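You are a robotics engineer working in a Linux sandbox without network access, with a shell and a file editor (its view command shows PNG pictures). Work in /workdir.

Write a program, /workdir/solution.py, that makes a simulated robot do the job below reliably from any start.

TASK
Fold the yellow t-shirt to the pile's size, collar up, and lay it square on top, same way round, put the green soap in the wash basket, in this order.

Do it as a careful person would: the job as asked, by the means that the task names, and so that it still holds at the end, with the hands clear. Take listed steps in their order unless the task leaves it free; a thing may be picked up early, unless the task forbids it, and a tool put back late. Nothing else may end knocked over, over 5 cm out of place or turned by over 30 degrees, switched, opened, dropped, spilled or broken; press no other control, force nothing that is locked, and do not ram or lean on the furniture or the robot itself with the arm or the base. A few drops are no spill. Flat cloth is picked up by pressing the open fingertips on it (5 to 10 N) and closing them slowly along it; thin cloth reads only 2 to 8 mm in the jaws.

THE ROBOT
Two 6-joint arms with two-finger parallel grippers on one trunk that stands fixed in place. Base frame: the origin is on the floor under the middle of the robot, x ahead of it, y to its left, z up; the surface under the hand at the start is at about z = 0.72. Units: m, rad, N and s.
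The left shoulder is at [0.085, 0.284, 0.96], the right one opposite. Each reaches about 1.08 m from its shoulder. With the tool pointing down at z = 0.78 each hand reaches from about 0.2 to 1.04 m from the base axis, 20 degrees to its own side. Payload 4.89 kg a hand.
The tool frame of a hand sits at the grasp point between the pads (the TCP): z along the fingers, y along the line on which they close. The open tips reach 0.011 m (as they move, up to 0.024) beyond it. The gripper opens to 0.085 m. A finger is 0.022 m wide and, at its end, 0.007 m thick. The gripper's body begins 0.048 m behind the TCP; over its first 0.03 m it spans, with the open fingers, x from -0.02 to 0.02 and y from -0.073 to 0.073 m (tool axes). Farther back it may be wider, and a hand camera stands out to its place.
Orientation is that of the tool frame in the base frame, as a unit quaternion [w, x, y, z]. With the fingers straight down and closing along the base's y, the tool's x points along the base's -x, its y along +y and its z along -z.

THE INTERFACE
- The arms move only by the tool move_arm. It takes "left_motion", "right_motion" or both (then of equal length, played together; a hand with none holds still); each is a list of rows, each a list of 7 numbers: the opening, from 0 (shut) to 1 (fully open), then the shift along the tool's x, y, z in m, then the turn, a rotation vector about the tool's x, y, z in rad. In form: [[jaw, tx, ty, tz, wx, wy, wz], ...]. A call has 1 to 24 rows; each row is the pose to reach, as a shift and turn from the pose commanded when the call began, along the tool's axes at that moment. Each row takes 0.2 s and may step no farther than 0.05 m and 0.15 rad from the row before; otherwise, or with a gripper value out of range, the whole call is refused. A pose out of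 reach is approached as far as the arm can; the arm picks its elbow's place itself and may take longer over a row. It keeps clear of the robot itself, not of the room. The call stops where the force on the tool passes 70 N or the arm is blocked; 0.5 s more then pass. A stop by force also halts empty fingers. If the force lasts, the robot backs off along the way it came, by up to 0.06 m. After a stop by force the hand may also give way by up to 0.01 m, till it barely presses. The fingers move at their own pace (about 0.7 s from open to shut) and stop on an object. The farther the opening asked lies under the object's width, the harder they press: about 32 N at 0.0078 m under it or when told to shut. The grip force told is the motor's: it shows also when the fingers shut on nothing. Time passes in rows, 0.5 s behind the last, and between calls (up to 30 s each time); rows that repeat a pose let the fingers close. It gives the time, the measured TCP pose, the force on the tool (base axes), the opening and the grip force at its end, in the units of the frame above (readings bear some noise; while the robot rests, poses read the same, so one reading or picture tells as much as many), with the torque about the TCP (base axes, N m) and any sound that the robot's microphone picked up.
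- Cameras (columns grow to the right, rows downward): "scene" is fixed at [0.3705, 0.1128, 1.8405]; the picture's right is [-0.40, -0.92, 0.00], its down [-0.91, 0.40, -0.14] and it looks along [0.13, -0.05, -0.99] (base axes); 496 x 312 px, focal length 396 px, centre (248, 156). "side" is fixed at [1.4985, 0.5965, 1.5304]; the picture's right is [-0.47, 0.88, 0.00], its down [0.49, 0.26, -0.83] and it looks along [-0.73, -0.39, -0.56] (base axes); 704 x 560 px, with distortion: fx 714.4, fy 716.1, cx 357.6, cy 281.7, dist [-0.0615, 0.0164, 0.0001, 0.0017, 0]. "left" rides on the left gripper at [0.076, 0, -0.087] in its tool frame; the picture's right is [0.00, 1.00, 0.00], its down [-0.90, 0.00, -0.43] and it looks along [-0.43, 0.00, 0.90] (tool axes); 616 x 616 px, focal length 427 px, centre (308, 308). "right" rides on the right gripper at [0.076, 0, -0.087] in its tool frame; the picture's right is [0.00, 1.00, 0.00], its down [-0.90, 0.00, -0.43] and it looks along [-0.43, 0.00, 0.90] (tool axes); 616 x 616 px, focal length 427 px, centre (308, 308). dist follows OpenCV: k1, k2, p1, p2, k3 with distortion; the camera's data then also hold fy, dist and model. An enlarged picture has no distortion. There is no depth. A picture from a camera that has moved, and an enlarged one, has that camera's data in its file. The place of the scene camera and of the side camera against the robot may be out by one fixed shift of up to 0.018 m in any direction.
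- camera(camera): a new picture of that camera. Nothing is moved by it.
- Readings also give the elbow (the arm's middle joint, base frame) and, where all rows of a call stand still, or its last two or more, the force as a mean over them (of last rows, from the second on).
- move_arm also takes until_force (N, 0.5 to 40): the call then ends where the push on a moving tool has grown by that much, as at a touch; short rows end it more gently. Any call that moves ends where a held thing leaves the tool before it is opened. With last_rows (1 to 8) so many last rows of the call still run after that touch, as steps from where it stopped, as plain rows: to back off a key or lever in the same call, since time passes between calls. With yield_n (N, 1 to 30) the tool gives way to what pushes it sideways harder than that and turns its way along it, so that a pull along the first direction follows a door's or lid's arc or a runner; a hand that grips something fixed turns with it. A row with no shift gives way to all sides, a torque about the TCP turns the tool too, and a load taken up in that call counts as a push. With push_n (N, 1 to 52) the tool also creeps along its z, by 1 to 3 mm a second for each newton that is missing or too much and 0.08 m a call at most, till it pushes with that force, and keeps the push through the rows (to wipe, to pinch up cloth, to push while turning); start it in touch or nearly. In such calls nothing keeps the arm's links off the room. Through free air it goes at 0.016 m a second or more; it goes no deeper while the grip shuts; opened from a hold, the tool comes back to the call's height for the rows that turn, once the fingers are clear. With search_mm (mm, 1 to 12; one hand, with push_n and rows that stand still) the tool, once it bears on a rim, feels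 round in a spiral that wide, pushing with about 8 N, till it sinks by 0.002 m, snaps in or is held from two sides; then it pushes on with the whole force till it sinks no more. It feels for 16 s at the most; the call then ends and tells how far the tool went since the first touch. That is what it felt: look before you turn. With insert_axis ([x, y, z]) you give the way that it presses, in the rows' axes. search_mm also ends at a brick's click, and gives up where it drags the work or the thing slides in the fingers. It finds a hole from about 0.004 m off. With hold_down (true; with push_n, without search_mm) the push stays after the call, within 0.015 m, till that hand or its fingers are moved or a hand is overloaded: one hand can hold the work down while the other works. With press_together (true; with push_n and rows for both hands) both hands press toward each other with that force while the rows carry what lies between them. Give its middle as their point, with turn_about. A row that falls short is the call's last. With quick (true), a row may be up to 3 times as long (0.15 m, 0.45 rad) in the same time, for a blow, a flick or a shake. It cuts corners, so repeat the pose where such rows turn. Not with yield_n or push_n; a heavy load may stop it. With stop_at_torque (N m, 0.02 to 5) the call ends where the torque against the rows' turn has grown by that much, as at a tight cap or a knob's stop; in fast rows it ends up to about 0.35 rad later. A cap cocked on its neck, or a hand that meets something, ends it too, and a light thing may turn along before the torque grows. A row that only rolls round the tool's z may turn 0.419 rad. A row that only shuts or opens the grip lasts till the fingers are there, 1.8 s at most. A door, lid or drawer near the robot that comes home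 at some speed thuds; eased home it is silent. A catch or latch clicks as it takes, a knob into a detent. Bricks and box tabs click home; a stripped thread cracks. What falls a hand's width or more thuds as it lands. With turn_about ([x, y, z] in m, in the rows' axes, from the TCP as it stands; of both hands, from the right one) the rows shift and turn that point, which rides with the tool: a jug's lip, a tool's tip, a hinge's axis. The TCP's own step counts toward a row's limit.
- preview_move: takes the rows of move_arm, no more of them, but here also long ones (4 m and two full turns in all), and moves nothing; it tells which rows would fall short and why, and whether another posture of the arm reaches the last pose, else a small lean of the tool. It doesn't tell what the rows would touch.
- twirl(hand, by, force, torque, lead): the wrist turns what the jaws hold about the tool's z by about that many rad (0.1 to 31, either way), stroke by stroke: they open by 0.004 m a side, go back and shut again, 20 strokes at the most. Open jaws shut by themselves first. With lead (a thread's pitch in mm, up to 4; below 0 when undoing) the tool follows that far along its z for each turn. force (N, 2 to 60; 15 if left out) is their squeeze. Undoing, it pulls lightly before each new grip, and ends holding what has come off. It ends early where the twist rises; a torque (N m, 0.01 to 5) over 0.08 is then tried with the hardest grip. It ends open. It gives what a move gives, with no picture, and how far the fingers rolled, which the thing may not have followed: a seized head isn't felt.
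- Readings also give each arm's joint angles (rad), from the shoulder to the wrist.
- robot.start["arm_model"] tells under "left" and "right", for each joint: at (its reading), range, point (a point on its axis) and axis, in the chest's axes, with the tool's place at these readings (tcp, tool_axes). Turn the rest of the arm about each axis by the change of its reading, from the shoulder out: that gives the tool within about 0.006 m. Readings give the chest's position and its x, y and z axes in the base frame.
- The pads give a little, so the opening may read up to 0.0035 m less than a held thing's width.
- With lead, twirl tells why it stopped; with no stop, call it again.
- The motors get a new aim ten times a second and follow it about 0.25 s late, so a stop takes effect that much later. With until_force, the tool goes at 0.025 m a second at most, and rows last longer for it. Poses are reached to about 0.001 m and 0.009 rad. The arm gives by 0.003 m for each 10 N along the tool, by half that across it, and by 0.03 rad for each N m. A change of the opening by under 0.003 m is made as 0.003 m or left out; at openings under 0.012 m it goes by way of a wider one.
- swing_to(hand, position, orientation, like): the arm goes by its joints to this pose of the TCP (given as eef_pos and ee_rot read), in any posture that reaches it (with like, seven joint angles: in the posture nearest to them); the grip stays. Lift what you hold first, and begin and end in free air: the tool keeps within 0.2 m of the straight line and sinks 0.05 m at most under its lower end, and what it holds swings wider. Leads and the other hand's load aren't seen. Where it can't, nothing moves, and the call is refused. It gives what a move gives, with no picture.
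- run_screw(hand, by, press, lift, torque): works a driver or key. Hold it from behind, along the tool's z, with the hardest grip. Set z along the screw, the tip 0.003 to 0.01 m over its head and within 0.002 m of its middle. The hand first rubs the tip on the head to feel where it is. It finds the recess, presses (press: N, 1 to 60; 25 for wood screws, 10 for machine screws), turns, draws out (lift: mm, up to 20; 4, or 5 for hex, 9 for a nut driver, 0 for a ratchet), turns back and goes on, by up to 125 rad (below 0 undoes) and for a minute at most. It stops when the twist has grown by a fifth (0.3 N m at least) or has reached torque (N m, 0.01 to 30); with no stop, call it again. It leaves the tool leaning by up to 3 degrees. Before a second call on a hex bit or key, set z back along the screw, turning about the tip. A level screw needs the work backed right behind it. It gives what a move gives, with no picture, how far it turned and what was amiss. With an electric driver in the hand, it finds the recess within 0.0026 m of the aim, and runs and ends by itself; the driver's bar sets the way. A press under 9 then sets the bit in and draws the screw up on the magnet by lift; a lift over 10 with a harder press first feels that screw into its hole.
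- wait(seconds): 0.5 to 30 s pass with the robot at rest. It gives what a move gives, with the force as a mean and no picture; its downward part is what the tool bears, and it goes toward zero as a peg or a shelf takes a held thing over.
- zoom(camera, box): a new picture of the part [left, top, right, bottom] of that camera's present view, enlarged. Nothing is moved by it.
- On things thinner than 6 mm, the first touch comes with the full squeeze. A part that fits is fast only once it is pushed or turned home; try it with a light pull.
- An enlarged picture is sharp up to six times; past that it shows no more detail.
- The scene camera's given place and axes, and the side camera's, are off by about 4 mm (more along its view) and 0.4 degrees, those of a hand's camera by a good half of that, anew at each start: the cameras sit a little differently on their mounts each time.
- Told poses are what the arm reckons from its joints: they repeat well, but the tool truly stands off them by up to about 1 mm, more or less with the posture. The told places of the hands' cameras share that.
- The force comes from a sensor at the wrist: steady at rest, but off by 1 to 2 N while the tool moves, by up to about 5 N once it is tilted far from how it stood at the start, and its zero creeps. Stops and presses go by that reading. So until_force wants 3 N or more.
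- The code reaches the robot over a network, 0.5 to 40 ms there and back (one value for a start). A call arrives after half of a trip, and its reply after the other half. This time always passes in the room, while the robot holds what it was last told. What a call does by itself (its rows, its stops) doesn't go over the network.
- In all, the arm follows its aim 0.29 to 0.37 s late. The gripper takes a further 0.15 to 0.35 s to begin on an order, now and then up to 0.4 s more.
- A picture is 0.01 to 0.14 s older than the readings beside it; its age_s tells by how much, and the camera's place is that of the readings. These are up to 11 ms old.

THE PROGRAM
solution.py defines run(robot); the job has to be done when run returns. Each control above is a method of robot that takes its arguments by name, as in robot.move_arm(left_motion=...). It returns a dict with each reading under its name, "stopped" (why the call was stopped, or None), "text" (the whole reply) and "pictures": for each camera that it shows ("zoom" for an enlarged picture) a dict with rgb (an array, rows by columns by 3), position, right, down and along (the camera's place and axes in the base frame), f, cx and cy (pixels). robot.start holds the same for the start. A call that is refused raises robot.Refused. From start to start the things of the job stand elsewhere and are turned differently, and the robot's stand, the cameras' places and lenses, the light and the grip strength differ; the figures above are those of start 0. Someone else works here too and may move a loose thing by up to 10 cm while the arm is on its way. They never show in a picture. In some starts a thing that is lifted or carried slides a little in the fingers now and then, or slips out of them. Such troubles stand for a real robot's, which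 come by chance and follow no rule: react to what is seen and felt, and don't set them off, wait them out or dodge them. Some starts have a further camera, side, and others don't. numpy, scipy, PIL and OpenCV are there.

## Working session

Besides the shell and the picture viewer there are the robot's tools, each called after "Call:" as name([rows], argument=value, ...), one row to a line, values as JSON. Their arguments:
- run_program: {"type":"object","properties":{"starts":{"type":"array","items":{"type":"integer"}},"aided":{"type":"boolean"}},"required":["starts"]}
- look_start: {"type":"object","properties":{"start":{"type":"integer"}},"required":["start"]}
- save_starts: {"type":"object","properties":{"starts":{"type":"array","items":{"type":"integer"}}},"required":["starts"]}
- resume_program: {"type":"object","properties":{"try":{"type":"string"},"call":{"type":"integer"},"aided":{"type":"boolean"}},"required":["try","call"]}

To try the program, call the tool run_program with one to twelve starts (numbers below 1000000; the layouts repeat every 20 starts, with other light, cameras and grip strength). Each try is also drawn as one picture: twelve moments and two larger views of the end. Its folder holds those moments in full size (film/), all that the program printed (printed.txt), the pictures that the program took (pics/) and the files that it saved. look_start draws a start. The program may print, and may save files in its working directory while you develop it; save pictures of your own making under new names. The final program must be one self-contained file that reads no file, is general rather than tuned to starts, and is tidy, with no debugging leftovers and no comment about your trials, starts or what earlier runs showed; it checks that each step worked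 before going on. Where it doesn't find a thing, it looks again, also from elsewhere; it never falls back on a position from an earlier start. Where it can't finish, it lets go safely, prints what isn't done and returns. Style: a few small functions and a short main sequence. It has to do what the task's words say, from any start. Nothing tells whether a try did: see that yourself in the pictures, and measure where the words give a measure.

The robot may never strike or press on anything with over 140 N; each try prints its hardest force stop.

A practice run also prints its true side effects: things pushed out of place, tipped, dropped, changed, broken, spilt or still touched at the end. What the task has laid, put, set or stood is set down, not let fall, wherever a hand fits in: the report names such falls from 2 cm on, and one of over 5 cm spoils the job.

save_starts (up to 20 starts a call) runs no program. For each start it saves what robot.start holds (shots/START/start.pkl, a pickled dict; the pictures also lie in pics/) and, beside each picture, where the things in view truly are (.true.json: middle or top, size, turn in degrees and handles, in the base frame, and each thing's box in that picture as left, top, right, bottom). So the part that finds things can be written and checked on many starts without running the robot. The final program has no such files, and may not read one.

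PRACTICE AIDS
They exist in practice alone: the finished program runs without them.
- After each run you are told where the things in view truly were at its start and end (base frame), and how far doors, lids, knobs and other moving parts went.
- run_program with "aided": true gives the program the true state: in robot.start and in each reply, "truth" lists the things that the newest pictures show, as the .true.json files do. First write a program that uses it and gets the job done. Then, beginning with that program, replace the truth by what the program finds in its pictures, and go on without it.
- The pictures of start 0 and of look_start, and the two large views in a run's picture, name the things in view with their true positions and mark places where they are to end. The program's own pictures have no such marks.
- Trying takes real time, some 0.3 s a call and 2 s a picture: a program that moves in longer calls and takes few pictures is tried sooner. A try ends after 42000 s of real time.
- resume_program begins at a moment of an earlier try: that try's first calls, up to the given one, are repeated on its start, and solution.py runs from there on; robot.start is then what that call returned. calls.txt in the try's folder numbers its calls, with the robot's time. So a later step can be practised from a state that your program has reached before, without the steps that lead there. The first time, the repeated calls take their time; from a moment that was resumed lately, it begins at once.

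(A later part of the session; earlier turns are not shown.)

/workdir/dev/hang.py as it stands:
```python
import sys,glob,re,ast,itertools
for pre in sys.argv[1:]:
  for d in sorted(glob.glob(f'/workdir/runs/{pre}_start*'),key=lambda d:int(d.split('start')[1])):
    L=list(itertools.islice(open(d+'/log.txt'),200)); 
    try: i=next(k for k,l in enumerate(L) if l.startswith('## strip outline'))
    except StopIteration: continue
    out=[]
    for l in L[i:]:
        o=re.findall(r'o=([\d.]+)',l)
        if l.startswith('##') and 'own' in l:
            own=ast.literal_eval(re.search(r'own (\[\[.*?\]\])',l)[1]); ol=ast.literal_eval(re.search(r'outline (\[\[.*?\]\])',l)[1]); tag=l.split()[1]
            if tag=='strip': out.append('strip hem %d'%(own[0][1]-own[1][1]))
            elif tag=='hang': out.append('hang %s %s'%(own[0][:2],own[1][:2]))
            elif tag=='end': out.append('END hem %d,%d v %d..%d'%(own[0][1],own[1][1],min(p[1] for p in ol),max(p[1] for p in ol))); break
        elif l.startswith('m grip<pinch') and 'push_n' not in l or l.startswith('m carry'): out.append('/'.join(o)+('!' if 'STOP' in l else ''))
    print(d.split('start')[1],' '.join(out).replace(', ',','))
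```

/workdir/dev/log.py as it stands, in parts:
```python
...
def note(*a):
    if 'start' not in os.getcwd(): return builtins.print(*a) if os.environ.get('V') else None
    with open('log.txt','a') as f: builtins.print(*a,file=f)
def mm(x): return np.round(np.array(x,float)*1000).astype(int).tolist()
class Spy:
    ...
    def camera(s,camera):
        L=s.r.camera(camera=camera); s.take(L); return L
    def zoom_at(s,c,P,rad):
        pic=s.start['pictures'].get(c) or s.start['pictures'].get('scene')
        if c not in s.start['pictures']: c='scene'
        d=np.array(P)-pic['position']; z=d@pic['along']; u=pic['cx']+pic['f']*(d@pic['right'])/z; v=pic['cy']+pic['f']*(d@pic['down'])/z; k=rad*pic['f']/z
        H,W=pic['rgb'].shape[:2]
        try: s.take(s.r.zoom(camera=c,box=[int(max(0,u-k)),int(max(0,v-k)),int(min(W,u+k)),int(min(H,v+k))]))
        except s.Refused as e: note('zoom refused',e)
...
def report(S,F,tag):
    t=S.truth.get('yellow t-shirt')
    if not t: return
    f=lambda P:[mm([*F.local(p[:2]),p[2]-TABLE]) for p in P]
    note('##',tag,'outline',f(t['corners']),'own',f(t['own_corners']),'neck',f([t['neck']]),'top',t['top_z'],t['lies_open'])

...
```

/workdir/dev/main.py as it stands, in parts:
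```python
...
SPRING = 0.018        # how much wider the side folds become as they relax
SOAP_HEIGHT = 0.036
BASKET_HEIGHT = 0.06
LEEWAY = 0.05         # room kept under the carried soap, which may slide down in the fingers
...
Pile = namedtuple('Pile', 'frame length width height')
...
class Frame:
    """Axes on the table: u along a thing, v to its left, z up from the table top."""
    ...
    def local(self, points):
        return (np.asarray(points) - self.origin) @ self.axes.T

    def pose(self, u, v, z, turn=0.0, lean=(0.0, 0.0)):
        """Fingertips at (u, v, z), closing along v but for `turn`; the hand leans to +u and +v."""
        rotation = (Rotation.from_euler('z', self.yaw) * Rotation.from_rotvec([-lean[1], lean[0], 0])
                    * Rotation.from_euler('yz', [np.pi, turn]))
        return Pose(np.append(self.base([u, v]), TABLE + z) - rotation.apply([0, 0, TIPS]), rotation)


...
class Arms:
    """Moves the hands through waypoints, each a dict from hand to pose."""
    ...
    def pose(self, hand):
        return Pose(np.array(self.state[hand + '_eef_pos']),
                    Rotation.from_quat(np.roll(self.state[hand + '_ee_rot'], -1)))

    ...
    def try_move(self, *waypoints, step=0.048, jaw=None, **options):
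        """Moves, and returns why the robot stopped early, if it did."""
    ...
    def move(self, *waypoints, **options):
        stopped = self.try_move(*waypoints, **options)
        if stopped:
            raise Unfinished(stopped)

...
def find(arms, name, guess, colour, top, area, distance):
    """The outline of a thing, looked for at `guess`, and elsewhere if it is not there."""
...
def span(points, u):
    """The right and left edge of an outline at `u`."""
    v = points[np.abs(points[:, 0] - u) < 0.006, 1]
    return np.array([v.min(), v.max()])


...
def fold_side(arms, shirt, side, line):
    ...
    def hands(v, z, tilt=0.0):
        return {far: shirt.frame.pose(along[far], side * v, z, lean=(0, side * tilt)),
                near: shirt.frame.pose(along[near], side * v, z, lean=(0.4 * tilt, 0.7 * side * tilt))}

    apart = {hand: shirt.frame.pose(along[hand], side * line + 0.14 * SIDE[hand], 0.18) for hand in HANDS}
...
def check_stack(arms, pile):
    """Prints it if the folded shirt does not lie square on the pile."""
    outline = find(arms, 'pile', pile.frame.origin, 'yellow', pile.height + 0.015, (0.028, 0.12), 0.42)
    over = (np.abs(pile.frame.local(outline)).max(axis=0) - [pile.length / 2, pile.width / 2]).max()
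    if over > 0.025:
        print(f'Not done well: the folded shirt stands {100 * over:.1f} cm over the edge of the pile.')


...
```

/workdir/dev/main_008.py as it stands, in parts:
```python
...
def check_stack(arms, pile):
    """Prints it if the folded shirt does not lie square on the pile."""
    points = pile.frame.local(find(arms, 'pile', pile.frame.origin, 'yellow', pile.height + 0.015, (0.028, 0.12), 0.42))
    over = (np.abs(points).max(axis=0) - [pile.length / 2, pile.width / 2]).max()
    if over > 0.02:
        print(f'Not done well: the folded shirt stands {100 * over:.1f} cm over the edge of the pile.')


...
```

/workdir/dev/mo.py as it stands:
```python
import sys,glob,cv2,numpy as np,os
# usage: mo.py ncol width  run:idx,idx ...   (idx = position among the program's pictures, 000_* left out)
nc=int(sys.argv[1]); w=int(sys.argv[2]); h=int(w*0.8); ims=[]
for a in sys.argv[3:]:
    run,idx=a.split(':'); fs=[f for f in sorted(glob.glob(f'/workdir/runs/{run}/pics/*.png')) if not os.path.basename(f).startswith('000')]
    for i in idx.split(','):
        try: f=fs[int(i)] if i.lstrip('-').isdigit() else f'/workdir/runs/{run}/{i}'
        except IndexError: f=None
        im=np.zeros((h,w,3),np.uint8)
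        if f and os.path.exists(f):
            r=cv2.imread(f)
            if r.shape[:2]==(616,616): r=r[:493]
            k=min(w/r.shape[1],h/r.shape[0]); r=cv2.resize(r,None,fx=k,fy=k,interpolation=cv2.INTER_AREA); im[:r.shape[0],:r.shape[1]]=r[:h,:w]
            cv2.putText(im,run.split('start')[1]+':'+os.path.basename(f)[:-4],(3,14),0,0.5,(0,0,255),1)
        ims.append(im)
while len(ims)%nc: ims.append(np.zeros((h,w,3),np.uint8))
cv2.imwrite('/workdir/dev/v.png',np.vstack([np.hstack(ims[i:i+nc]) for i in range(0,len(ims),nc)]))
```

View /workdir/dev/v.png

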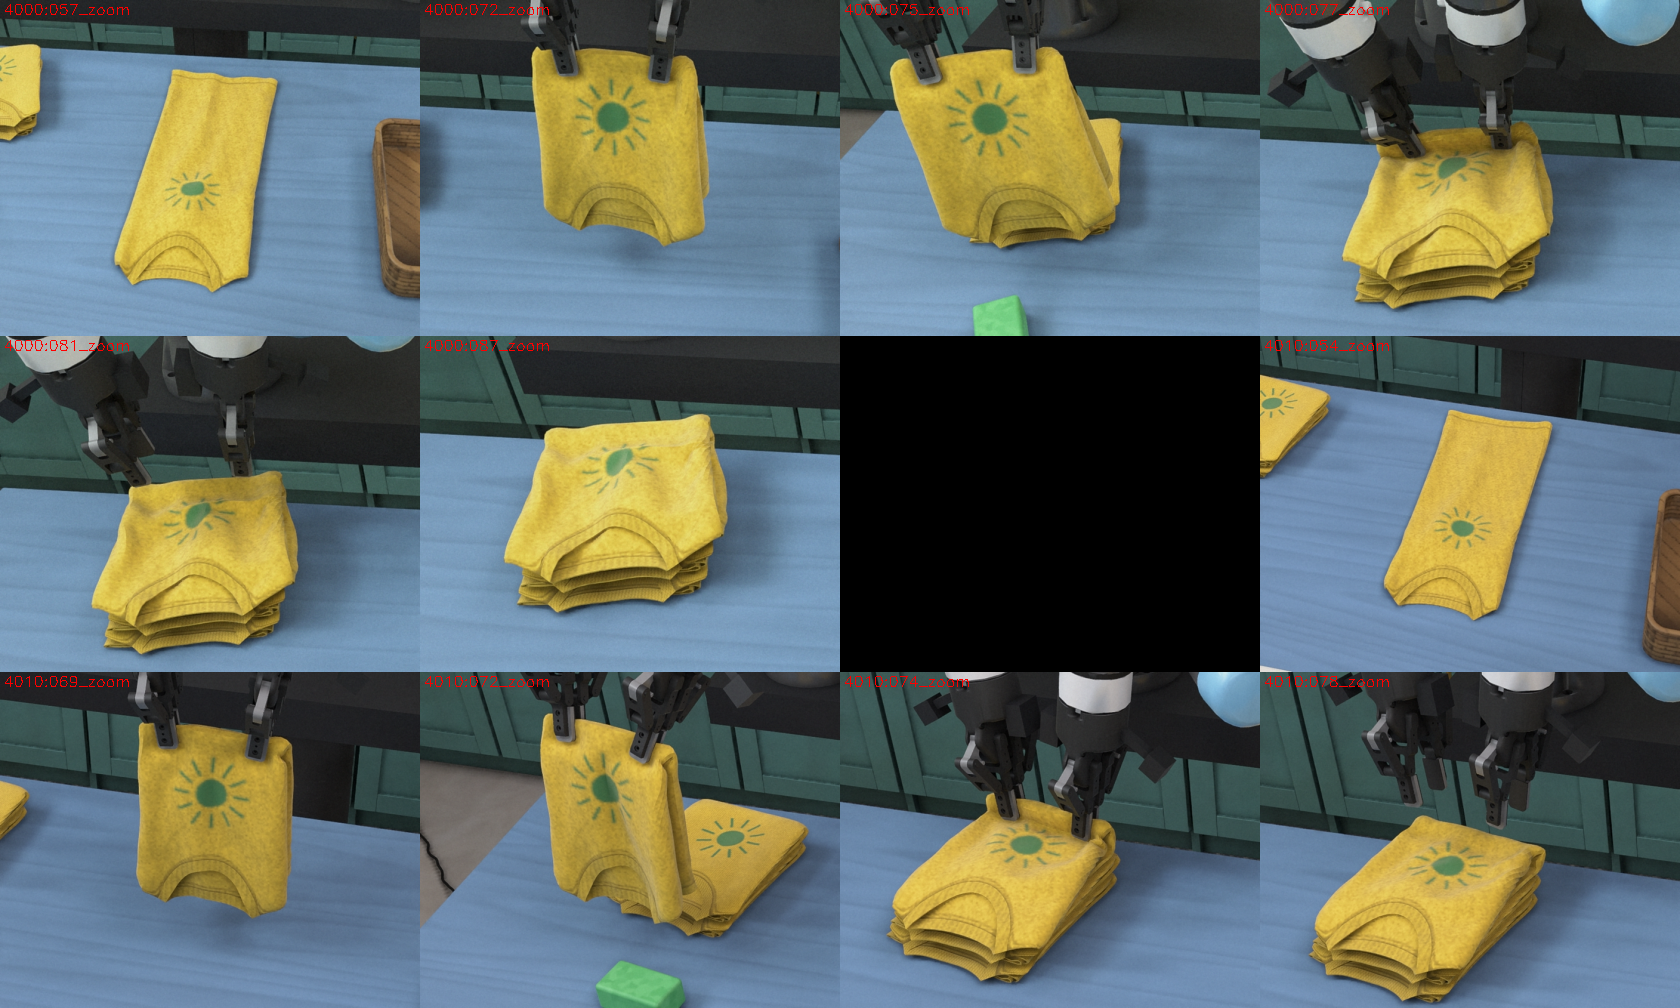

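```bash
cd /workdir; cp dev/main.py dev/main_013.py; cat > dev/k5.py <<'EOF'

def run(robot):
    global SPY
    SPY=Spy(robot); arms=Arms(SPY); G=Frame([0.497,-0.415],np.radians(3)); pile=Pile(G,0.224,0.186,0.04)
    def see(tag):
        P=G.local(find(arms,'pile',G.origin,'yellow',pile.height+0.015,(0.028,0.12),0.42)); SPY.zoom_at('side',[*G.origin,0.77],0.17); report(SPY,G,tag)
        note('##',tag,[mm(span(P,u)) for u in(-0.095,-0.04,0,0.04,0.07)],mm(P[np.argmax(np.abs(P[:,1]))])); return P[np.argmax(np.abs(P[:,1]))]
    u,v=see('before')
    for k in range(2):
        side=np.sign(v); edge=side*(pile.width/2+0.012); out=v+side*0.025; u=min(u,0.07)-0.025
        at=lambda v,z:{'right':G.pose(u,v,z,side*-np.pi/2)}
        arms.move(at(out,0.14),at(out,0.08),jaw=0.035)
        arms.try_move(at(out,0.022),at(edge,0.022),step=0.005,until_force=4); SPY.zoom_at('side',[*G.origin,0.77],0.17); report(SPY,G,'pushed')
        arms.move(at(out,0.022),at(out,0.14),step=0.02)
        u,v=see('after')
EOF
cat dev/main.py dev/log.py dev/k5.py > solution.py
```

```text
(no output)
```

Call:
resume_program(try="013_start6016", call=54, aided=true)

```text
start 6016: the program crashed; ended at 108 s after 3 calls; force stops 0; side effects: none; picture: runs/014_start6016/film.png
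truly, at the start (base frame, m): yellow t-shirt middle [0.612, -0.011, 0.722], its own corners (two of the hem, then the upper outer ends) [[0.382, 0.158, 0.722], [0.379, -0.175, 0.722], [0.724, -0.265, 0.723], [0.729, 0.24, 0.723]], the middle of its top edge [0.815, -0.013, 0.722], 100% lying open; green soap middle [0.705, -0.328, 0.738], turned -149.0 degrees; wash basket top [0.69, 0.38, 0.726], turned -90.0 degrees; folded yellow t-shirt middle [0.497, -0.415, 0.751], turned -87.0 degrees; wash basket middle [0.69, 0.38, 0.75], turned -90.0 degrees; folded yellow t-shirt middle [0.509, -0.421, 0.73], turned -90.0 degrees
truly, at the end (base frame, m): yellow t-shirt middle [0.484, -0.421, 0.773], its own corners (two of the hem, then the upper outer ends) [[0.584, -0.354, 0.766], [0.591, -0.496, 0.765], [0.521, -0.363, 0.775], [0.528, -0.437, 0.766]], the middle of its top edge [0.6, -0.415, 0.763], 29% lying open; green soap middle [0.705, -0.328, 0.738], turned -149.0 degrees; wash basket top [0.69, 0.38, 0.726], turned -90.0 degrees; folded yellow t-shirt middle [0.497, -0.415, 0.751], turned -87.0 degrees; folded yellow t-shirt middle [0.509, -0.421, 0.73], turned -90.0 degrees; wash basket middle [0.69, 0.38, 0.75], turned -90.0 degrees
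Traceback (most recent call last):
  File "solution.py", line 659, in run
    u,v=see('before')
        ~~~^^^^^^^^^^
  File "solution.py", line 657, in see
    P=G.local(find(arms,'pile',G.origin,'yellow',pile.height+0.015,(0.028,0.12),0.42)); SPY.zoom_at('side',[*G.origin,0.77],0.17); report(SPY,G,tag)
                                                                                        ~~~~~~~~~~~^^^^^^^^^^^^^^^^^^^^^^^^^^^^^^
  File "solution.py", line 617, in zoom_at
    d=np.array(P)-pic['position']; z=d@pic['along']; u=pic['cx']+pic['f']*(d@pic['right'])/z; v=pic['cy']+pic['f']*(d@pic['down'])/z; k=rad*pic['f']/z
                  ~~~^^^^^^^^^^^^
TypeError: 'NoneType' object is not subscriptable
```

```bash
cd /workdir; ls runs/013_start6016/pics | head -8; python - <<'EOF'
s=open('dev/k5.py').read()
s=s.replace("arms=Arms(SPY); G=","""arms=Arms(SPY); SPY.start=dict(SPY.start)
    try: SPY.start['pictures']=robot.camera(camera='side')['pictures']
    except robot.Refused: SPY.start['pictures']=robot.camera(camera='scene')['pictures']
    G=""")
open('dev/k5.py','w').write(s)
EOF
cat dev/main.py dev/log.py dev/k5.py > solution.py
```

```text
000_left.json
000_left.png
000_right.json
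000_right.png
000_scene.json
000_scene.png
000_side.json
000_side.png
```

Call:
resume_program(try="013_start6016", call=54, aided=true)

```text
start 6016: the program ran to its end; ended at 135 s after 21 calls; force stops 0; side effects: none; picture: runs/015_start6016/film.png
truly, at the start (base frame, m): yellow t-shirt middle [0.612, -0.011, 0.722], its own corners (two of the hem, then the upper outer ends) [[0.382, 0.158, 0.722], [0.379, -0.175, 0.722], [0.724, -0.265, 0.723], [0.729, 0.24, 0.723]], the middle of its top edge [0.815, -0.013, 0.722], 100% lying open; green soap middle [0.705, -0.328, 0.738], turned -149.0 degrees; wash basket top [0.69, 0.38, 0.726], turned -90.0 degrees; folded yellow t-shirt middle [0.497, -0.415, 0.751], turned -87.0 degrees; wash basket middle [0.69, 0.38, 0.75], turned -90.0 degrees; folded yellow t-shirt middle [0.509, -0.421, 0.73], turned -90.0 degrees
truly, at the end (base frame, m): yellow t-shirt middle [0.484, -0.419, 0.773], its own corners (two of the hem, then the upper outer ends) [[0.579, -0.346, 0.766], [0.594, -0.489, 0.765], [0.517, -0.359, 0.775], [0.528, -0.432, 0.766]], the middle of its top edge [0.598, -0.405, 0.763], 29% lying open; green soap middle [0.705, -0.328, 0.738], turned -149.0 degrees; wash basket top [0.69, 0.38, 0.726], turned -90.0 degrees; folded yellow t-shirt middle [0.496, -0.412, 0.751], turned -83.0 degrees; folded yellow t-shirt middle [0.509, -0.421, 0.73], turned -89.0 degrees; wash basket middle [0.69, 0.38, 0.75], turned -90.0 degrees
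```

```bash
cd /workdir; cp dev/main.py solution.py; cat runs/015_start6016/log.txt | sed 's/, /,/g' | cut -c1-260; ls runs/015_start6016/pics | grep png | tr '\n' ' '; python dev/mo.py 4 420 015_start6016:1,2,3,4,5,6,7,8
```

```text
m look<find  t=108.4 w=24 | l [500,449,1044] F=[0.0,0.2,0.2] o=85.3 g=0 | r [552,-415,1094] F=[0.1,-0.8,-0.6] o=85.3 g=0 
## before outline [[88,93,57],[-107,80,64],[-114,-83,66],[76,-118,43]] own [[90,56,46],[90,-86,45],[27,51,55],[30,-24,46]] neck [[103,-5,43]] top 0.798 0.29
## before [[-94,78],[-100,79],[-107,86],[-115,90],[-117,93]] [69,-117]
m _run_code<_run_module_as_main  t=111.9 w=38 | r [548,-556,825] F=[0.6,-0.1,1.1] o=35.6 g=0 
m _run_code<_run_module_as_main {'until_force': 4} t=116.5 w=112 | r [546,-518,766] F=[0.2,-0.7,-0.2] o=35.6 g=0 
## pushed outline [[83,98,58],[-112,78,64],[-112,-85,65],[94,-90,59]] own [[86,63,46],[90,-82,51],[23,54,55],[30,-20,46]] neck [[101,2,43]] top 0.798 0.29
m _run_code<_run_module_as_main  t=118.8 w=151 | r [547,-554,884] F=[-0.3,-0.2,0.2] o=35.6 g=0 
m look<find  t=121.8 w=158 | l [500,450,1044] F=[-0.4,0.1,-0.1] o=85.3 g=0 | r [554,-414,1094] F=[-0.4,-0.9,-0.2] o=85.3 g=0 
## after outline [[82,99,58],[-111,78,64],[-112,-86,65],[95,-91,51]] own [[86,63,46],[91,-81,45],[23,54,55],[30,-20,46]] neck [[101,2,43]] top 0.798 0.29
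## after [[-96,78],[-98,82],[-103,90],[-107,97],[-106,99]] [40,-107]
m _run_code<_run_module_as_main  t=125.3 w=170 | r [520,-546,824] F=[-0.1,0.2,1.1] o=35.6 g=0 
m _run_code<_run_module_as_main {'until_force': 4} t=129.5 w=211 | r [517,-519,766] F=[0.0,-0.6,0.1] o=35.6 g=0 
## pushed outline [[81,101,58],[-113,76,64],[-110,-87,66],[96,-89,52]] own [[85,65,46],[93,-79,45],[23,55,55],[30,-19,46]] neck [[101,5,43]] top 0.798 0.29
m _run_code<_run_module_as_main  t=131.7 w=239 | r [519,-546,884] F=[-0.2,-0.5,-0.5] o=35.6 g=0 
m look<find  t=134.8 w=245 | l [500,450,1044] F=[-0.1,0.3,0.3] o=85.3 g=0 | r [554,-415,1093] F=[-0.9,-0.7,0.2] o=84.8 g=0 
## after outline [[81,101,58],[-112,76,64],[-110,-87,65],[97,-89,51]] own [[85,65,46],[93,-79,45],[23,55,55],[30,-19,46]] neck [[101,5,43]] top 0.798 0.29
## after [[-97,75],[-98,82],[-100,91],[-103,98],[-105,99]] [72,-105]
072_side.png 076_right.png 077_zoom.png 081_zoom.png 085_right.png 086_zoom.png 090_zoom.png 095_right.png 096_zoom.png 
```

View /workdir/dev/v.png

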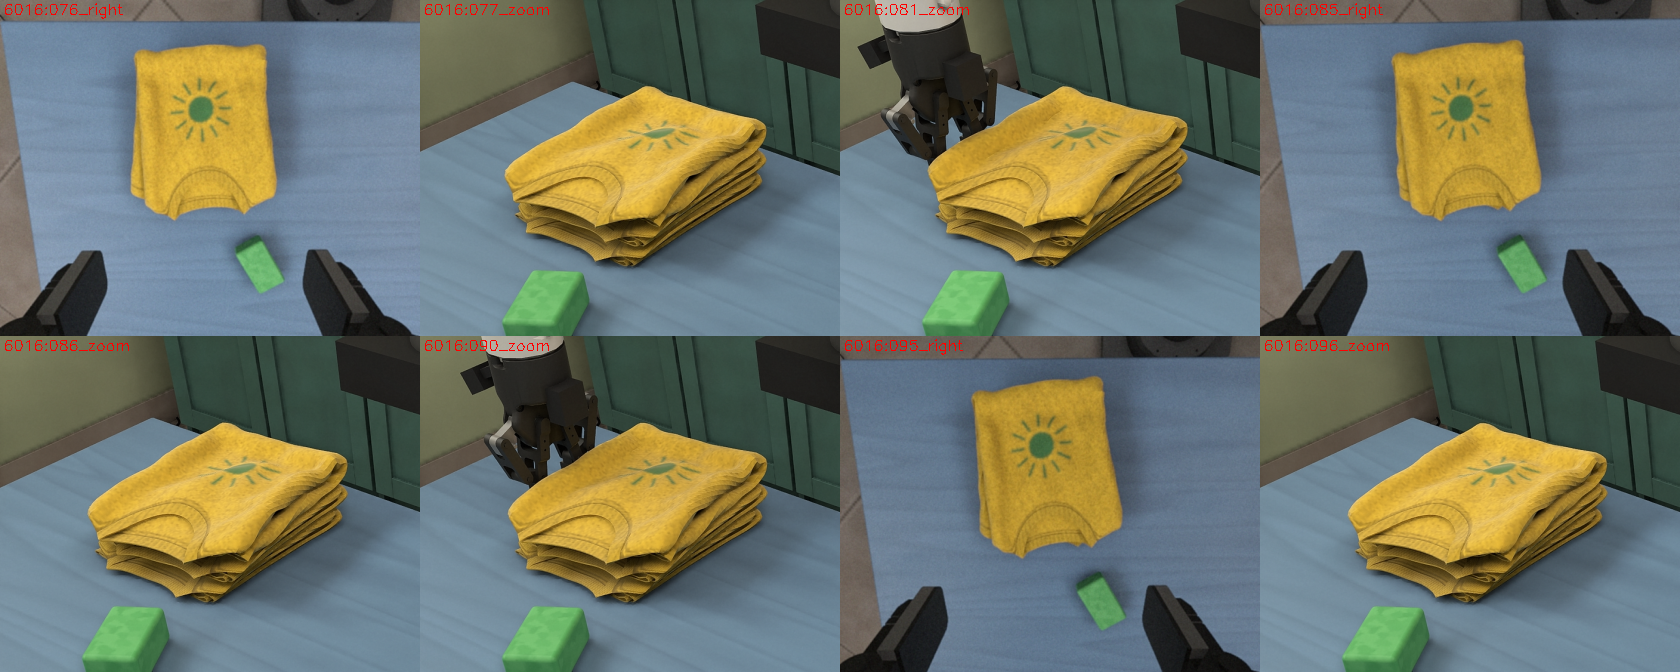

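```bash
cd /workdir; for r in 002 003 004 005 006 007 008 009; do d=$(ls -d runs/${r}_* | head -1); echo "== $r $(ls -d runs/${r}_* | wc -l)"; grep -h 'VARIANTS *=\|HALF_APART *=\|^def V(' -A2 $d/solution.py | grep -v '^--' | cut -c1-420 | head -12; done
```

```text
== 002 1
== 003 3
== 004 1
== 005 6
== 006 12
== 007 12
== 008 12
def V(sp,sn,hp,hn,ins=0.038,lean=0.1): return dict(SIDE_PINCH=sp,SIDE_PRESS=sn,HALF_PINCH=hp,HALF_PRESS=hn,HALF_INSET=ins,HALF_LEAN=lean)
VARIANTS={178:V(.05,8,.06,10),238:V(.05,8,.07,10),98:V(.04,8,.06,14),
 1021:V(.04,8,.06,10),1022:V(.05,10,.06,14),1024:V(.06,8,.07,14),1026:V(.05,6,.05,10),1027:V(.05,8,.06,10),
 1028:V(.04,11,.06,10,0.042,0.14),1029:V(.05,8,.06,8,0.03,0.05),1034:V(.06,10,.07,10,0.042,0.14),1037:V(.045,8,.05,14)}
== 009 12
HALF_APART = 0.046    # each hand's distance from the middle of the strip at that fold
HALF_LEAN = 0.14      # and its outward lean, which keeps the wrists apart
SPRING = 0.021        # how much wider the side folds become as they relax
def V(sp,spring,hp=0.06,**k): return dict(SIDE_PINCH=sp,SPRING=spring,HALF_PINCH=hp,**k)
VARIANTS={2000:V(.04,.018,WAIT=1.5),2003:V(.045,.021),2005:V(.05,.025,WAIT=1.5),2010:V(.04,.018),2011:V(.045,.021,WAIT=1.5),2012:V(.05,.025),
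 2013:V(.04,.018,.07,WAIT=1.5),2015:V(.045,.021,.07),2016:V(.05,.025,.07,WAIT=1.5),2019:V(.045,.021),2022:V(.045,.021,WAIT=1.5),2018:V(.045,.021,SLIP=(1,'left',4))}
```

```bash
cd /workdir; python dev/hang.py 006 007 008 2>&1 | cut -c1-200; grep -n 'HALF_INSET\|apart *=' runs/008_start1021/solution.py | head; grep '## strip len' runs/008_*/log.txt | sed 's/, /,/g' | cut -c1-120
```

```text
18 strip hem 209 END hem 102,101 v -109..173
58 strip hem 191 END hem 89,-65 v -98..172
78 strip hem 114 END hem 49,-81 v -97..80
118 strip hem 181 END hem 87,-106 v -122..197
138 strip hem 219 END hem 159,-106 v -109..159
158 strip hem 166 END hem 98,-125 v -114..120
178 strip hem 330 END hem 182,40 v -69..297
198 strip hem 31 END hem 65,-54 v -103..112
218 strip hem -8 END hem 40,-7 v -98..64
238 strip hem 282 END hem 156,39 v -84..156
98 strip hem 65 8.0/8.0 END hem 33,-34 v -96..92
178 strip hem 89 8.0/7.2 END hem 62,-48 v -104..107
238 strip hem 82 7.5/7.5 END hem 64,-48 v -108..91
1021 strip hem 74 7.5/8.5 END hem 39,-31 v -93..102
1022 strip hem 83 7.5/8.1 END hem 32,-59 v -119..95
1024 strip hem 64 9.2/8.5 END hem 47,-33 v -109..108
1026 strip hem 86 7.6/8.4 END hem 29,-106 v -117..95
1027 strip hem 67 7.9/7.6 END hem 32,-57 v -102..104
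1028 strip hem 139 8.5/7.8 END hem 32,-38 v -104..84
1029 strip hem 67 10.1/7.6 END hem 76,-64 v -96..100
1034 strip hem 85 6.7/6.7 END hem 68,-45 v -102..108
1037 strip hem 140 6.4/7.5 END hem 60,-42 v -102..86
26:HALF_INSET = 0.038
320:    apart = {hand: shirt.frame.pose(along[hand], side * line + 0.14 * SIDE[hand], 0.18) for hand in HANDS}
361:    v, half = edges.mean(), np.ptp(edges) / 2 - HALF_INSET
548:def V(sp,sn,hp,hn,ins=0.038,lean=0.1): return dict(SIDE_PINCH=sp,SIDE_PRESS=sn,HALF_PINCH=hp,HALF_PRESS=hn,HALF_INSET=ins,HALF_LEAN=lean)
runs/008_start1021/log.txt:## strip len 437 [[-92,94],[-91,91],[-92,91],[-90,90],[-90,92]] pile [225,187,39] du,dv [-6,-
runs/008_start1022/log.txt:## strip len 434 [[-98,98],[-97,96],[-94,95],[-93,93],[-99,94]] pile [228,190,40] du,dv [2,-4
runs/008_start1024/log.txt:## strip len 432 [[-92,92],[-93,93],[-88,92],[-89,89],[-93,89]] pile [224,187,40] du,dv [-1,0
runs/008_start1026/log.txt:## strip len 437 [[-98,98],[-95,95],[-92,93],[-93,92],[-95,96]] pile [227,189,40] du,dv [1,2]
runs/008_start1027/log.txt:## strip len 434 [[-90,88],[-91,89],[-88,89],[-89,89],[-93,91]] pile [223,187,40] du,dv [0,-1
runs/008_start1028/log.txt:## strip len 434 [[-91,115],[-89,88],[-87,88],[-87,86],[-86,92]] pile [222,185,41] du,dv [1,-
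runs/008_start1029/log.txt:## strip len 438 [[-94,91],[-92,93],[-94,93],[-94,93],[-94,97]] pile [225,188,39] du,dv [3,1]
runs/008_start1034/log.txt:## strip len 435 [[-96,95],[-94,94],[-94,91],[-92,92],[-94,96]] pile [224,187,40] du,dv [-3,2
runs/008_start1037/log.txt:## strip len 437 [[-91,121],[-89,89],[-91,89],[-90,91],[-92,95]] pile [224,187,41] du,dv [0,0
runs/008_start178/log.txt:## strip len 436 [[-98,95],[-94,96],[-95,94],[-94,93],[-97,97]] pile [225,188,40] du,dv [3,1] 
runs/008_start238/log.txt:## strip len 437 [[-95,96],[-94,93],[-88,92],[-93,92],[-95,95]] pile [226,189,39] du,dv [0,-3]
runs/008_start98/log.txt:## strip len 435 [[-88,90],[-89,89],[-90,89],[-88,89],[-89,93]] pile [224,187,39] du,dv [-2,-3]
```

```bash
cd /workdir; python - <<'EOF'
p='dev/main.py'; s=open(p).read()
def rep(a,b):
    global s
    assert s.count(a)==1,(s.count(a),a)
    s=s.replace(a,b)
rep("SOAP_HEIGHT = 0.036\n","TAPER = 0.95          # the strip narrows to the hem, so that the hem half stays hidden under the other\nSOAP_HEIGHT = 0.036\n")
rep('''                near: shirt.frame.pose(along[near], side * v, z, lean=(0.4 * tilt, 0.7 * side * tilt))}
''','''                near: shirt.frame.pose(along[near], side * v * TAPER, z * TAPER,
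                                       lean=(0.4 * tilt, 0.7 * side * tilt))}
''')
rep("    if over > 0.025:\n","    if over > 0.02:\n")
open(p,'w').write(s)
EOF
diff dev/main_013.py dev/main.py; SRC=dev/main.py python dev/fake2.py 0 2 7 8 14 16 19 | grep -v w3; cp dev/main.py solution.py
```

```text
29a30
> TAPER = 0.95          # the strip narrows to the hem, so that the hem half stays hidden under the other
360c361,362
<                 near: shirt.frame.pose(along[near], side * v, z, lean=(0.4 * tilt, 0.7 * side * tilt))}
---
>                 near: shirt.frame.pose(along[near], side * v * TAPER, z * TAPER,
>                                        lean=(0.4 * tilt, 0.7 * side * tilt))}
444c446
<     if over > 0.025:
---
>     if over > 0.02:
layout 0
  t=133 calls 66 soap [0.59 0.43 0.74]
layout 2
  t=133 calls 64 soap [0.64 0.38 0.74]
layout 7
  t=135 calls 68 soap [0.54 0.33 0.74]
layout 8
  t=139 calls 67 soap [0.54 0.38 0.74]
layout 14
  t=136 calls 68 soap [0.59 0.48 0.74]
layout 16
  t=134 calls 67 soap [0.69 0.38 0.74]
layout 19
  t=137 calls 67 soap [0.69 0.33 0.74]
```

Call:
run_program(starts=[7016,7036,7000,7001,7007,7008,7009,7012,7013,7015,7017,7019])

```text
start 7016: the program ran to its end; ended at 184 s after 106 calls; force stops 0; side effects: none; picture: runs/016_start7016/film.png
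truly, at the start (base frame, m): yellow t-shirt middle [0.612, -0.011, 0.722], its own corners (two of the hem, then the upper outer ends) [[0.382, 0.158, 0.722], [0.379, -0.175, 0.722], [0.724, -0.265, 0.723], [0.729, 0.24, 0.723]], the middle of its top edge [0.815, -0.013, 0.722], 100% lying open; green soap middle [0.705, -0.328, 0.738], turned -149.0 degrees; wash basket top [0.69, 0.38, 0.726], turned -90.0 degrees; wash basket middle [0.69, 0.38, 0.75], turned -90.0 degrees; folded yellow t-shirt middle [0.497, -0.415, 0.751], turned -87.0 degrees; folded yellow t-shirt middle [0.509, -0.421, 0.73], turned -90.0 degrees
truly, at the end (base frame, m): yellow t-shirt middle [0.486, -0.415, 0.774], its own corners (two of the hem, then the upper outer ends) [[0.592, -0.372, 0.773], [0.597, -0.437, 0.776], [0.526, -0.379, 0.782], [0.519, -0.37, 0.782]], the middle of its top edge [0.596, -0.427, 0.777], 26% lying open; green soap middle [0.689, 0.38, 0.744], turned -149.0 degrees; wash basket top [0.69, 0.38, 0.726], turned -90.0 degrees; folded yellow t-shirt middle [0.497, -0.415, 0.751], turned -87.0 degrees; folded yellow t-shirt middle [0.509, -0.421, 0.73], turned -90.0 degrees; wash basket middle [0.69, 0.38, 0.75], turned -90.0 degrees

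start 7036: the program ran to its end; ended at 177 s after 103 calls; force stops 0; side effects: none; picture: runs/016_start7036/film.png
truly, at the start (base frame, m): yellow t-shirt middle [0.612, -0.011, 0.722], its own corners (two of the hem, then the upper outer ends) [[0.382, 0.158, 0.722], [0.379, -0.175, 0.722], [0.724, -0.265, 0.723], [0.729, 0.24, 0.723]], the middle of its top edge [0.815, -0.013, 0.722], 100% lying open; green soap middle [0.705, -0.328, 0.738], turned -149.0 degrees; wash basket top [0.69, 0.38, 0.726], turned -90.0 degrees; folded yellow t-shirt middle [0.497, -0.415, 0.751], turned -87.0 degrees; wash basket middle [0.69, 0.38, 0.75], turned -90.0 degrees; folded yellow t-shirt middle [0.509, -0.421, 0.73], turned -90.0 degrees
truly, at the end (base frame, m): yellow t-shirt middle [0.486, -0.417, 0.774], its own corners (two of the hem, then the upper outer ends) [[0.58, -0.377, 0.774], [0.578, -0.437, 0.772], [0.538, -0.36, 0.78], [0.541, -0.438, 0.77]], the middle of its top edge [0.598, -0.421, 0.763], 27% lying open; green soap middle [0.691, 0.381, 0.744], turned -149.0 degrees; wash basket top [0.69, 0.38, 0.726], turned -90.0 degrees; folded yellow t-shirt middle [0.497, -0.415, 0.751], turned -87.0 degrees; folded yellow t-shirt middle [0.509, -0.421, 0.73], turned -90.0 degrees; wash basket middle [0.69, 0.38, 0.75], turned -90.0 degrees

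start 7000: the program ran to its end; ended at 180 s after 107 calls; force stops 0; side effects: none; picture: runs/016_start7000/film.png
truly, at the start (base frame, m): yellow t-shirt middle [0.53, 0.043, 0.722], its own corners (two of the hem, then the upper outer ends) [[0.302, 0.213, 0.722], [0.296, -0.119, 0.722], [0.64, -0.211, 0.723], [0.649, 0.293, 0.723]], the middle of its top edge [0.733, 0.039, 0.722], 100% lying open; green soap middle [0.661, -0.288, 0.738], turned -152.0 degrees; wash basket top [0.59, 0.43, 0.726], turned -90.0 degrees; wash basket middle [0.59, 0.43, 0.75], turned -90.0 degrees; folded yellow t-shirt middle [0.391, -0.33, 0.751], turned -75.0 degrees; folded yellow t-shirt middle [0.405, -0.329, 0.73], turned -78.0 degrees
truly, at the end (base frame, m): yellow t-shirt middle [0.383, -0.335, 0.774], its own corners (two of the hem, then the upper outer ends) [[0.475, -0.275, 0.768], [0.486, -0.338, 0.769], [0.414, -0.265, 0.78], [0.442, -0.379, 0.771]], the middle of its top edge [0.49, -0.306, 0.767], 26% lying open; green soap middle [0.591, 0.431, 0.744], turned -152.0 degrees; wash basket top [0.59, 0.43, 0.726], turned -90.0 degrees; wash basket middle [0.59, 0.43, 0.75], turned -90.0 degrees; folded yellow t-shirt middle [0.391, -0.33, 0.751], turned -75.0 degrees; folded yellow t-shirt middle [0.405, -0.329, 0.73], turned -78.0 degrees

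start 7001: the program ran to its end; ended at 174 s after 111 calls; force stops 0; side effects: none; picture: runs/016_start7001/film.png
truly, at the start (base frame, m): yellow t-shirt middle [0.501, -0.02, 0.722], its own corners (two of the hem, then the upper outer ends) [[0.27, 0.147, 0.722], [0.27, -0.186, 0.722], [0.616, -0.272, 0.723], [0.616, 0.232, 0.723]], the middle of its top edge [0.704, -0.02, 0.722], 100% lying open; green soap middle [0.651, -0.326, 0.738], turned -21.0 degrees; wash basket top [0.59, 0.38, 0.726], turned -90.0 degrees; folded yellow t-shirt middle [0.396, -0.424, 0.751], turned -99.0 degrees; wash basket middle [0.59, 0.38, 0.75], turned -90.0 degrees; folded yellow t-shirt middle [0.404, -0.438, 0.73], turned -102.0 degrees
truly, at the end (base frame, m): yellow t-shirt middle [0.386, -0.417, 0.776], its own corners (two of the hem, then the upper outer ends) [[0.49, -0.388, 0.768], [0.471, -0.463, 0.772], [0.449, -0.377, 0.789], [0.436, -0.437, 0.766]], the middle of its top edge [0.496, -0.436, 0.763], 27% lying open; green soap middle [0.591, 0.381, 0.744], turned -22.0 degrees; wash basket top [0.59, 0.38, 0.726], turned -90.0 degrees; folded yellow t-shirt middle [0.396, -0.424, 0.751], turned -99.0 degrees; wash basket middle [0.59, 0.38, 0.75], turned -90.0 degrees; folded yellow t-shirt middle [0.404, -0.438, 0.73], turned -102.0 degrees

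start 7007: the program ran to its end; ended at 172 s after 113 calls; force stops 0; side effects: none; picture: runs/016_start7007/film.png
truly, at the start (base frame, m): yellow t-shirt middle [0.451, -0.07, 0.722], its own corners (two of the hem, then the upper outer ends) [[0.22, 0.097, 0.722], [0.22, -0.236, 0.722], [0.566, -0.322, 0.723], [0.566, 0.182, 0.723]], the middle of its top edge [0.654, -0.07, 0.722], 100% lying open; green soap middle [0.708, -0.349, 0.738], turned 144.0 degrees; wash basket top [0.54, 0.33, 0.726], turned -90.0 degrees; wash basket middle [0.54, 0.33, 0.75], turned -90.0 degrees; folded yellow t-shirt middle [0.331, -0.493, 0.751], turned -80.0 degrees; folded yellow t-shirt middle [0.344, -0.493, 0.73], turned -83.0 degrees
truly, at the end (base frame, m): yellow t-shirt middle [0.313, -0.498, 0.774], its own corners (two of the hem, then the upper outer ends) [[0.403, -0.448, 0.772], [0.418, -0.514, 0.769], [0.346, -0.438, 0.775], [0.36, -0.493, 0.766]], the middle of its top edge [0.427, -0.485, 0.764], 27% lying open; green soap middle [0.539, 0.331, 0.744], turned 145.0 degrees; wash basket top [0.54, 0.33, 0.726], turned -90.0 degrees; wash basket middle [0.54, 0.33, 0.75], turned -90.0 degrees; folded yellow t-shirt middle [0.331, -0.493, 0.751], turned -80.0 degrees; folded yellow t-shirt middle [0.344, -0.493, 0.73], turned -83.0 degrees

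start 7008: the program ran to its end; ended at 179 s after 108 calls; force stops 0; side effects: none; picture: runs/016_start7008/film.png
truly, at the start (base frame, m): yellow t-shirt middle [0.427, -0.014, 0.722], its own corners (two of the hem, then the upper outer ends) [[0.204, 0.163, 0.722], [0.188, -0.17, 0.722], [0.53, -0.272, 0.723], [0.554, 0.232, 0.723]], the middle of its top edge [0.63, -0.024, 0.722], 100% lying open; green soap middle [0.751, -0.361, 0.738], turned 90.0 degrees; wash basket top [0.54, 0.38, 0.726], turned -90.0 degrees; wash basket middle [0.54, 0.38, 0.75], turned -90.0 degrees; folded yellow t-shirt middle [0.432, -0.402, 0.751], turned -95.0 degrees; folded yellow t-shirt middle [0.442, -0.415, 0.73], turned -97.0 degrees
truly, at the end (base frame, m): yellow t-shirt middle [0.42, -0.405, 0.775], its own corners (two of the hem, then the upper outer ends) [[0.526, -0.372, 0.768], [0.515, -0.45, 0.768], [0.469, -0.352, 0.78], [0.459, -0.443, 0.772]], the middle of its top edge [0.53, -0.421, 0.766], 26% lying open; green soap middle [0.541, 0.38, 0.744], turned 90.0 degrees; wash basket top [0.54, 0.38, 0.726], turned -90.0 degrees; folded yellow t-shirt middle [0.432, -0.402, 0.751], turned -95.0 degrees; wash basket middle [0.54, 0.38, 0.75], turned -90.0 degrees; folded yellow t-shirt middle [0.442, -0.415, 0.73], turned -97.0 degrees

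start 7009: the program ran to its end; ended at 189 s after 109 calls; force stops 0; side effects: none; picture: runs/016_start7009/film.png
truly, at the start (base frame, m): yellow t-shirt middle [0.608, 0.038, 0.722], its own corners (two of the hem, then the upper outer ends) [[0.377, 0.206, 0.722], [0.376, -0.127, 0.722], [0.722, -0.215, 0.723], [0.724, 0.29, 0.723]], the middle of its top edge [0.811, 0.037, 0.722], 100% lying open; green soap middle [0.887, -0.322, 0.738], turned 24.0 degrees; wash basket top [0.69, 0.43, 0.726], turned -90.0 degrees; folded yellow t-shirt middle [0.533, -0.344, 0.751], turned -82.0 degrees; wash basket middle [0.69, 0.43, 0.75], turned -90.0 degrees; folded yellow t-shirt middle [0.546, -0.346, 0.73], turned -85.0 degrees
truly, at the end (base frame, m): yellow t-shirt middle [0.524, -0.344, 0.774], its own corners (two of the hem, then the upper outer ends) [[0.626, -0.284, 0.772], [0.609, -0.352, 0.777], [0.562, -0.282, 0.782], [0.572, -0.347, 0.767]], the middle of its top edge [0.636, -0.328, 0.766], 28% lying open; green soap middle [0.689, 0.432, 0.744], turned 24.0 degrees; wash basket top [0.69, 0.43, 0.726], turned -90.0 degrees; folded yellow t-shirt middle [0.533, -0.344, 0.751], turned -82.0 degrees; folded yellow t-shirt middle [0.546, -0.346, 0.73], turned -85.0 degrees; wash basket middle [0.69, 0.43, 0.75], turned -90.0 degrees

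start 7012: the program ran to its end; ended at 183 s after 115 calls; force stops 0; side effects: none; picture: runs/016_start7012/film.png
truly, at the start (base frame, m): yellow t-shirt middle [0.551, 0.03, 0.722], its own corners (two of the hem, then the upper outer ends) [[0.32, 0.197, 0.722], [0.32, -0.136, 0.722], [0.666, -0.222, 0.723], [0.666, 0.282, 0.723]], the middle of its top edge [0.754, 0.03, 0.722], 100% lying open; green soap middle [0.86, -0.274, 0.738], turned -164.0 degrees; wash basket top [0.64, 0.43, 0.726], turned -90.0 degrees; folded yellow t-shirt middle [0.501, -0.367, 0.751], turned -65.0 degrees; folded yellow t-shirt middle [0.514, -0.371, 0.73], turned -67.0 degrees; wash basket middle [0.64, 0.43, 0.75], turned -90.0 degrees
truly, at the end (base frame, m): yellow t-shirt middle [0.494, -0.368, 0.773], its own corners (two of the hem, then the upper outer ends) [[0.567, -0.294, 0.772], [0.587, -0.356, 0.773], [0.519, -0.297, 0.778], [0.553, -0.373, 0.77]], the middle of its top edge [0.597, -0.322, 0.763], 28% lying open; green soap middle [0.638, 0.434, 0.744], turned -164.0 degrees; wash basket top [0.64, 0.43, 0.726], turned -90.0 degrees; folded yellow t-shirt middle [0.501, -0.367, 0.751], turned -65.0 degrees; folded yellow t-shirt middle [0.514, -0.371, 0.73], turned -67.0 degrees; wash basket middle [0.64, 0.43, 0.75], turned -90.0 degrees

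start 7013: the program ran to its end; ended at 186 s after 111 calls; force stops 0; side effects: none; picture: runs/016_start7013/film.png
truly, at the start (base frame, m): yellow t-shirt middle [0.601, -0.07, 0.722], its own corners (two of the hem, then the upper outer ends) [[0.37, 0.097, 0.722], [0.37, -0.236, 0.722], [0.716, -0.322, 0.723], [0.716, 0.182, 0.723]], the middle of its top edge [0.804, -0.07, 0.722], 100% lying open; green soap middle [0.733, -0.42, 0.738], turned 163.0 degrees; wash basket top [0.69, 0.33, 0.726], turned -90.0 degrees; folded yellow t-shirt middle [0.505, -0.437, 0.751], turned -89.0 degrees; wash basket middle [0.69, 0.33, 0.75], turned -90.0 degrees; folded yellow t-shirt middle [0.516, -0.444, 0.73], turned -92.0 degrees
truly, at the end (base frame, m): yellow t-shirt middle [0.496, -0.44, 0.775], its own corners (two of the hem, then the upper outer ends) [[0.596, -0.398, 0.772], [0.59, -0.463, 0.767], [0.551, -0.377, 0.777], [0.542, -0.457, 0.77]], the middle of its top edge [0.61, -0.441, 0.763], 26% lying open; green soap middle [0.69, 0.332, 0.744], turned 163.0 degrees; wash basket top [0.69, 0.33, 0.726], turned -90.0 degrees; folded yellow t-shirt middle [0.505, -0.437, 0.751], turned -89.0 degrees; folded yellow t-shirt middle [0.516, -0.444, 0.73], turned -92.0 degrees; wash basket middle [0.69, 0.33, 0.75], turned -90.0 degrees

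start 7015: the program ran to its end; ended at 183 s after 104 calls; force stops 0; side effects: none; picture: runs/016_start7015/film.png
truly, at the start (base frame, m): yellow t-shirt middle [0.476, -0.017, 0.722], its own corners (two of the hem, then the upper outer ends) [[0.25, 0.157, 0.722], [0.239, -0.176, 0.722], [0.582, -0.273, 0.723], [0.598, 0.231, 0.723]], the middle of its top edge [0.679, -0.024, 0.722], 100% lying open; green soap middle [0.741, -0.354, 0.738], turned 94.0 degrees; wash basket top [0.54, 0.38, 0.726], turned -90.0 degrees; wash basket middle [0.54, 0.38, 0.75], turned -90.0 degrees; folded yellow t-shirt middle [0.461, -0.415, 0.751], turned -82.0 degrees; folded yellow t-shirt middle [0.474, -0.415, 0.73], turned -84.0 degrees
truly, at the end (base frame, m): yellow t-shirt middle [0.453, -0.417, 0.773], its own corners (two of the hem, then the upper outer ends) [[0.554, -0.356, 0.774], [0.558, -0.421, 0.772], [0.494, -0.361, 0.775], [0.502, -0.411, 0.768]], the middle of its top edge [0.563, -0.416, 0.774], 27% lying open; green soap middle [0.54, 0.379, 0.744], turned 95.0 degrees; wash basket top [0.54, 0.38, 0.726], turned -90.0 degrees; folded yellow t-shirt middle [0.461, -0.415, 0.751], turned -82.0 degrees; folded yellow t-shirt middle [0.474, -0.415, 0.73], turned -84.0 degrees; wash basket middle [0.54, 0.38, 0.75], turned -90.0 degrees

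start 7017: the program ran to its end; ended at 182 s after 115 calls; force stops 0; side effects: none; picture: runs/016_start7017/film.png
truly, at the start (base frame, m): yellow t-shirt middle [0.503, -0.061, 0.722], its own corners (two of the hem, then the upper outer ends) [[0.278, 0.114, 0.722], [0.266, -0.219, 0.722], [0.608, -0.318, 0.723], [0.627, 0.187, 0.723]], the middle of its top edge [0.706, -0.069, 0.722], 100% lying open; green soap middle [0.805, -0.446, 0.738], turned -138.0 degrees; wash basket top [0.59, 0.33, 0.726], turned -90.0 degrees; folded yellow t-shirt middle [0.484, -0.501, 0.751], turned -68.0 degrees; folded yellow t-shirt middle [0.497, -0.503, 0.73], turned -71.0 degrees; wash basket middle [0.59, 0.33, 0.75], turned -90.0 degrees
truly, at the end (base frame, m): yellow t-shirt middle [0.477, -0.509, 0.776], its own corners (two of the hem, then the upper outer ends) [[0.552, -0.455, 0.77], [0.571, -0.502, 0.767], [0.521, -0.445, 0.781], [0.53, -0.522, 0.773]], the middle of its top edge [0.582, -0.468, 0.763], 27% lying open; green soap middle [0.59, 0.33, 0.744], turned -138.0 degrees; wash basket top [0.59, 0.33, 0.726], turned -90.0 degrees; folded yellow t-shirt middle [0.484, -0.501, 0.751], turned -68.0 degrees; folded yellow t-shirt middle [0.497, -0.503, 0.73], turned -71.0 degrees; wash basket middle [0.59, 0.33, 0.75], turned -90.0 degrees

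start 7019: the program ran to its end; ended at 191 s after 110 calls; force stops 0; side effects: none; picture: runs/016_start7019/film.png
truly, at the start (base frame, m): yellow t-shirt middle [0.614, -0.067, 0.722], its own corners (two of the hem, then the upper outer ends) [[0.38, 0.096, 0.722], [0.385, -0.237, 0.722], [0.732, -0.318, 0.723], [0.725, 0.187, 0.723]], the middle of its top edge [0.817, -0.064, 0.722], 100% lying open; green soap middle [0.726, -0.402, 0.738], turned 127.0 degrees; wash basket top [0.69, 0.33, 0.726], turned -90.0 degrees; wash basket middle [0.69, 0.33, 0.75], turned -90.0 degrees; folded yellow t-shirt middle [0.498, -0.437, 0.751], turned -91.0 degrees; folded yellow t-shirt middle [0.509, -0.447, 0.73], turned -94.0 degrees
truly, at the end (base frame, m): yellow t-shirt middle [0.49, -0.432, 0.775], its own corners (two of the hem, then the upper outer ends) [[0.582, -0.412, 0.766], [0.584, -0.465, 0.766], [0.532, -0.376, 0.785], [0.55, -0.466, 0.779]], the middle of its top edge [0.6, -0.433, 0.763], 27% lying open; green soap middle [0.689, 0.328, 0.744], turned 127.0 degrees; wash basket top [0.69, 0.33, 0.726], turned -90.0 degrees; folded yellow t-shirt middle [0.498, -0.437, 0.751], turned -91.0 degrees; folded yellow t-shirt middle [0.509, -0.447, 0.73], turned -94.0 degrees; wash basket middle [0.69, 0.33, 0.75], turned -90.0 degrees
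```

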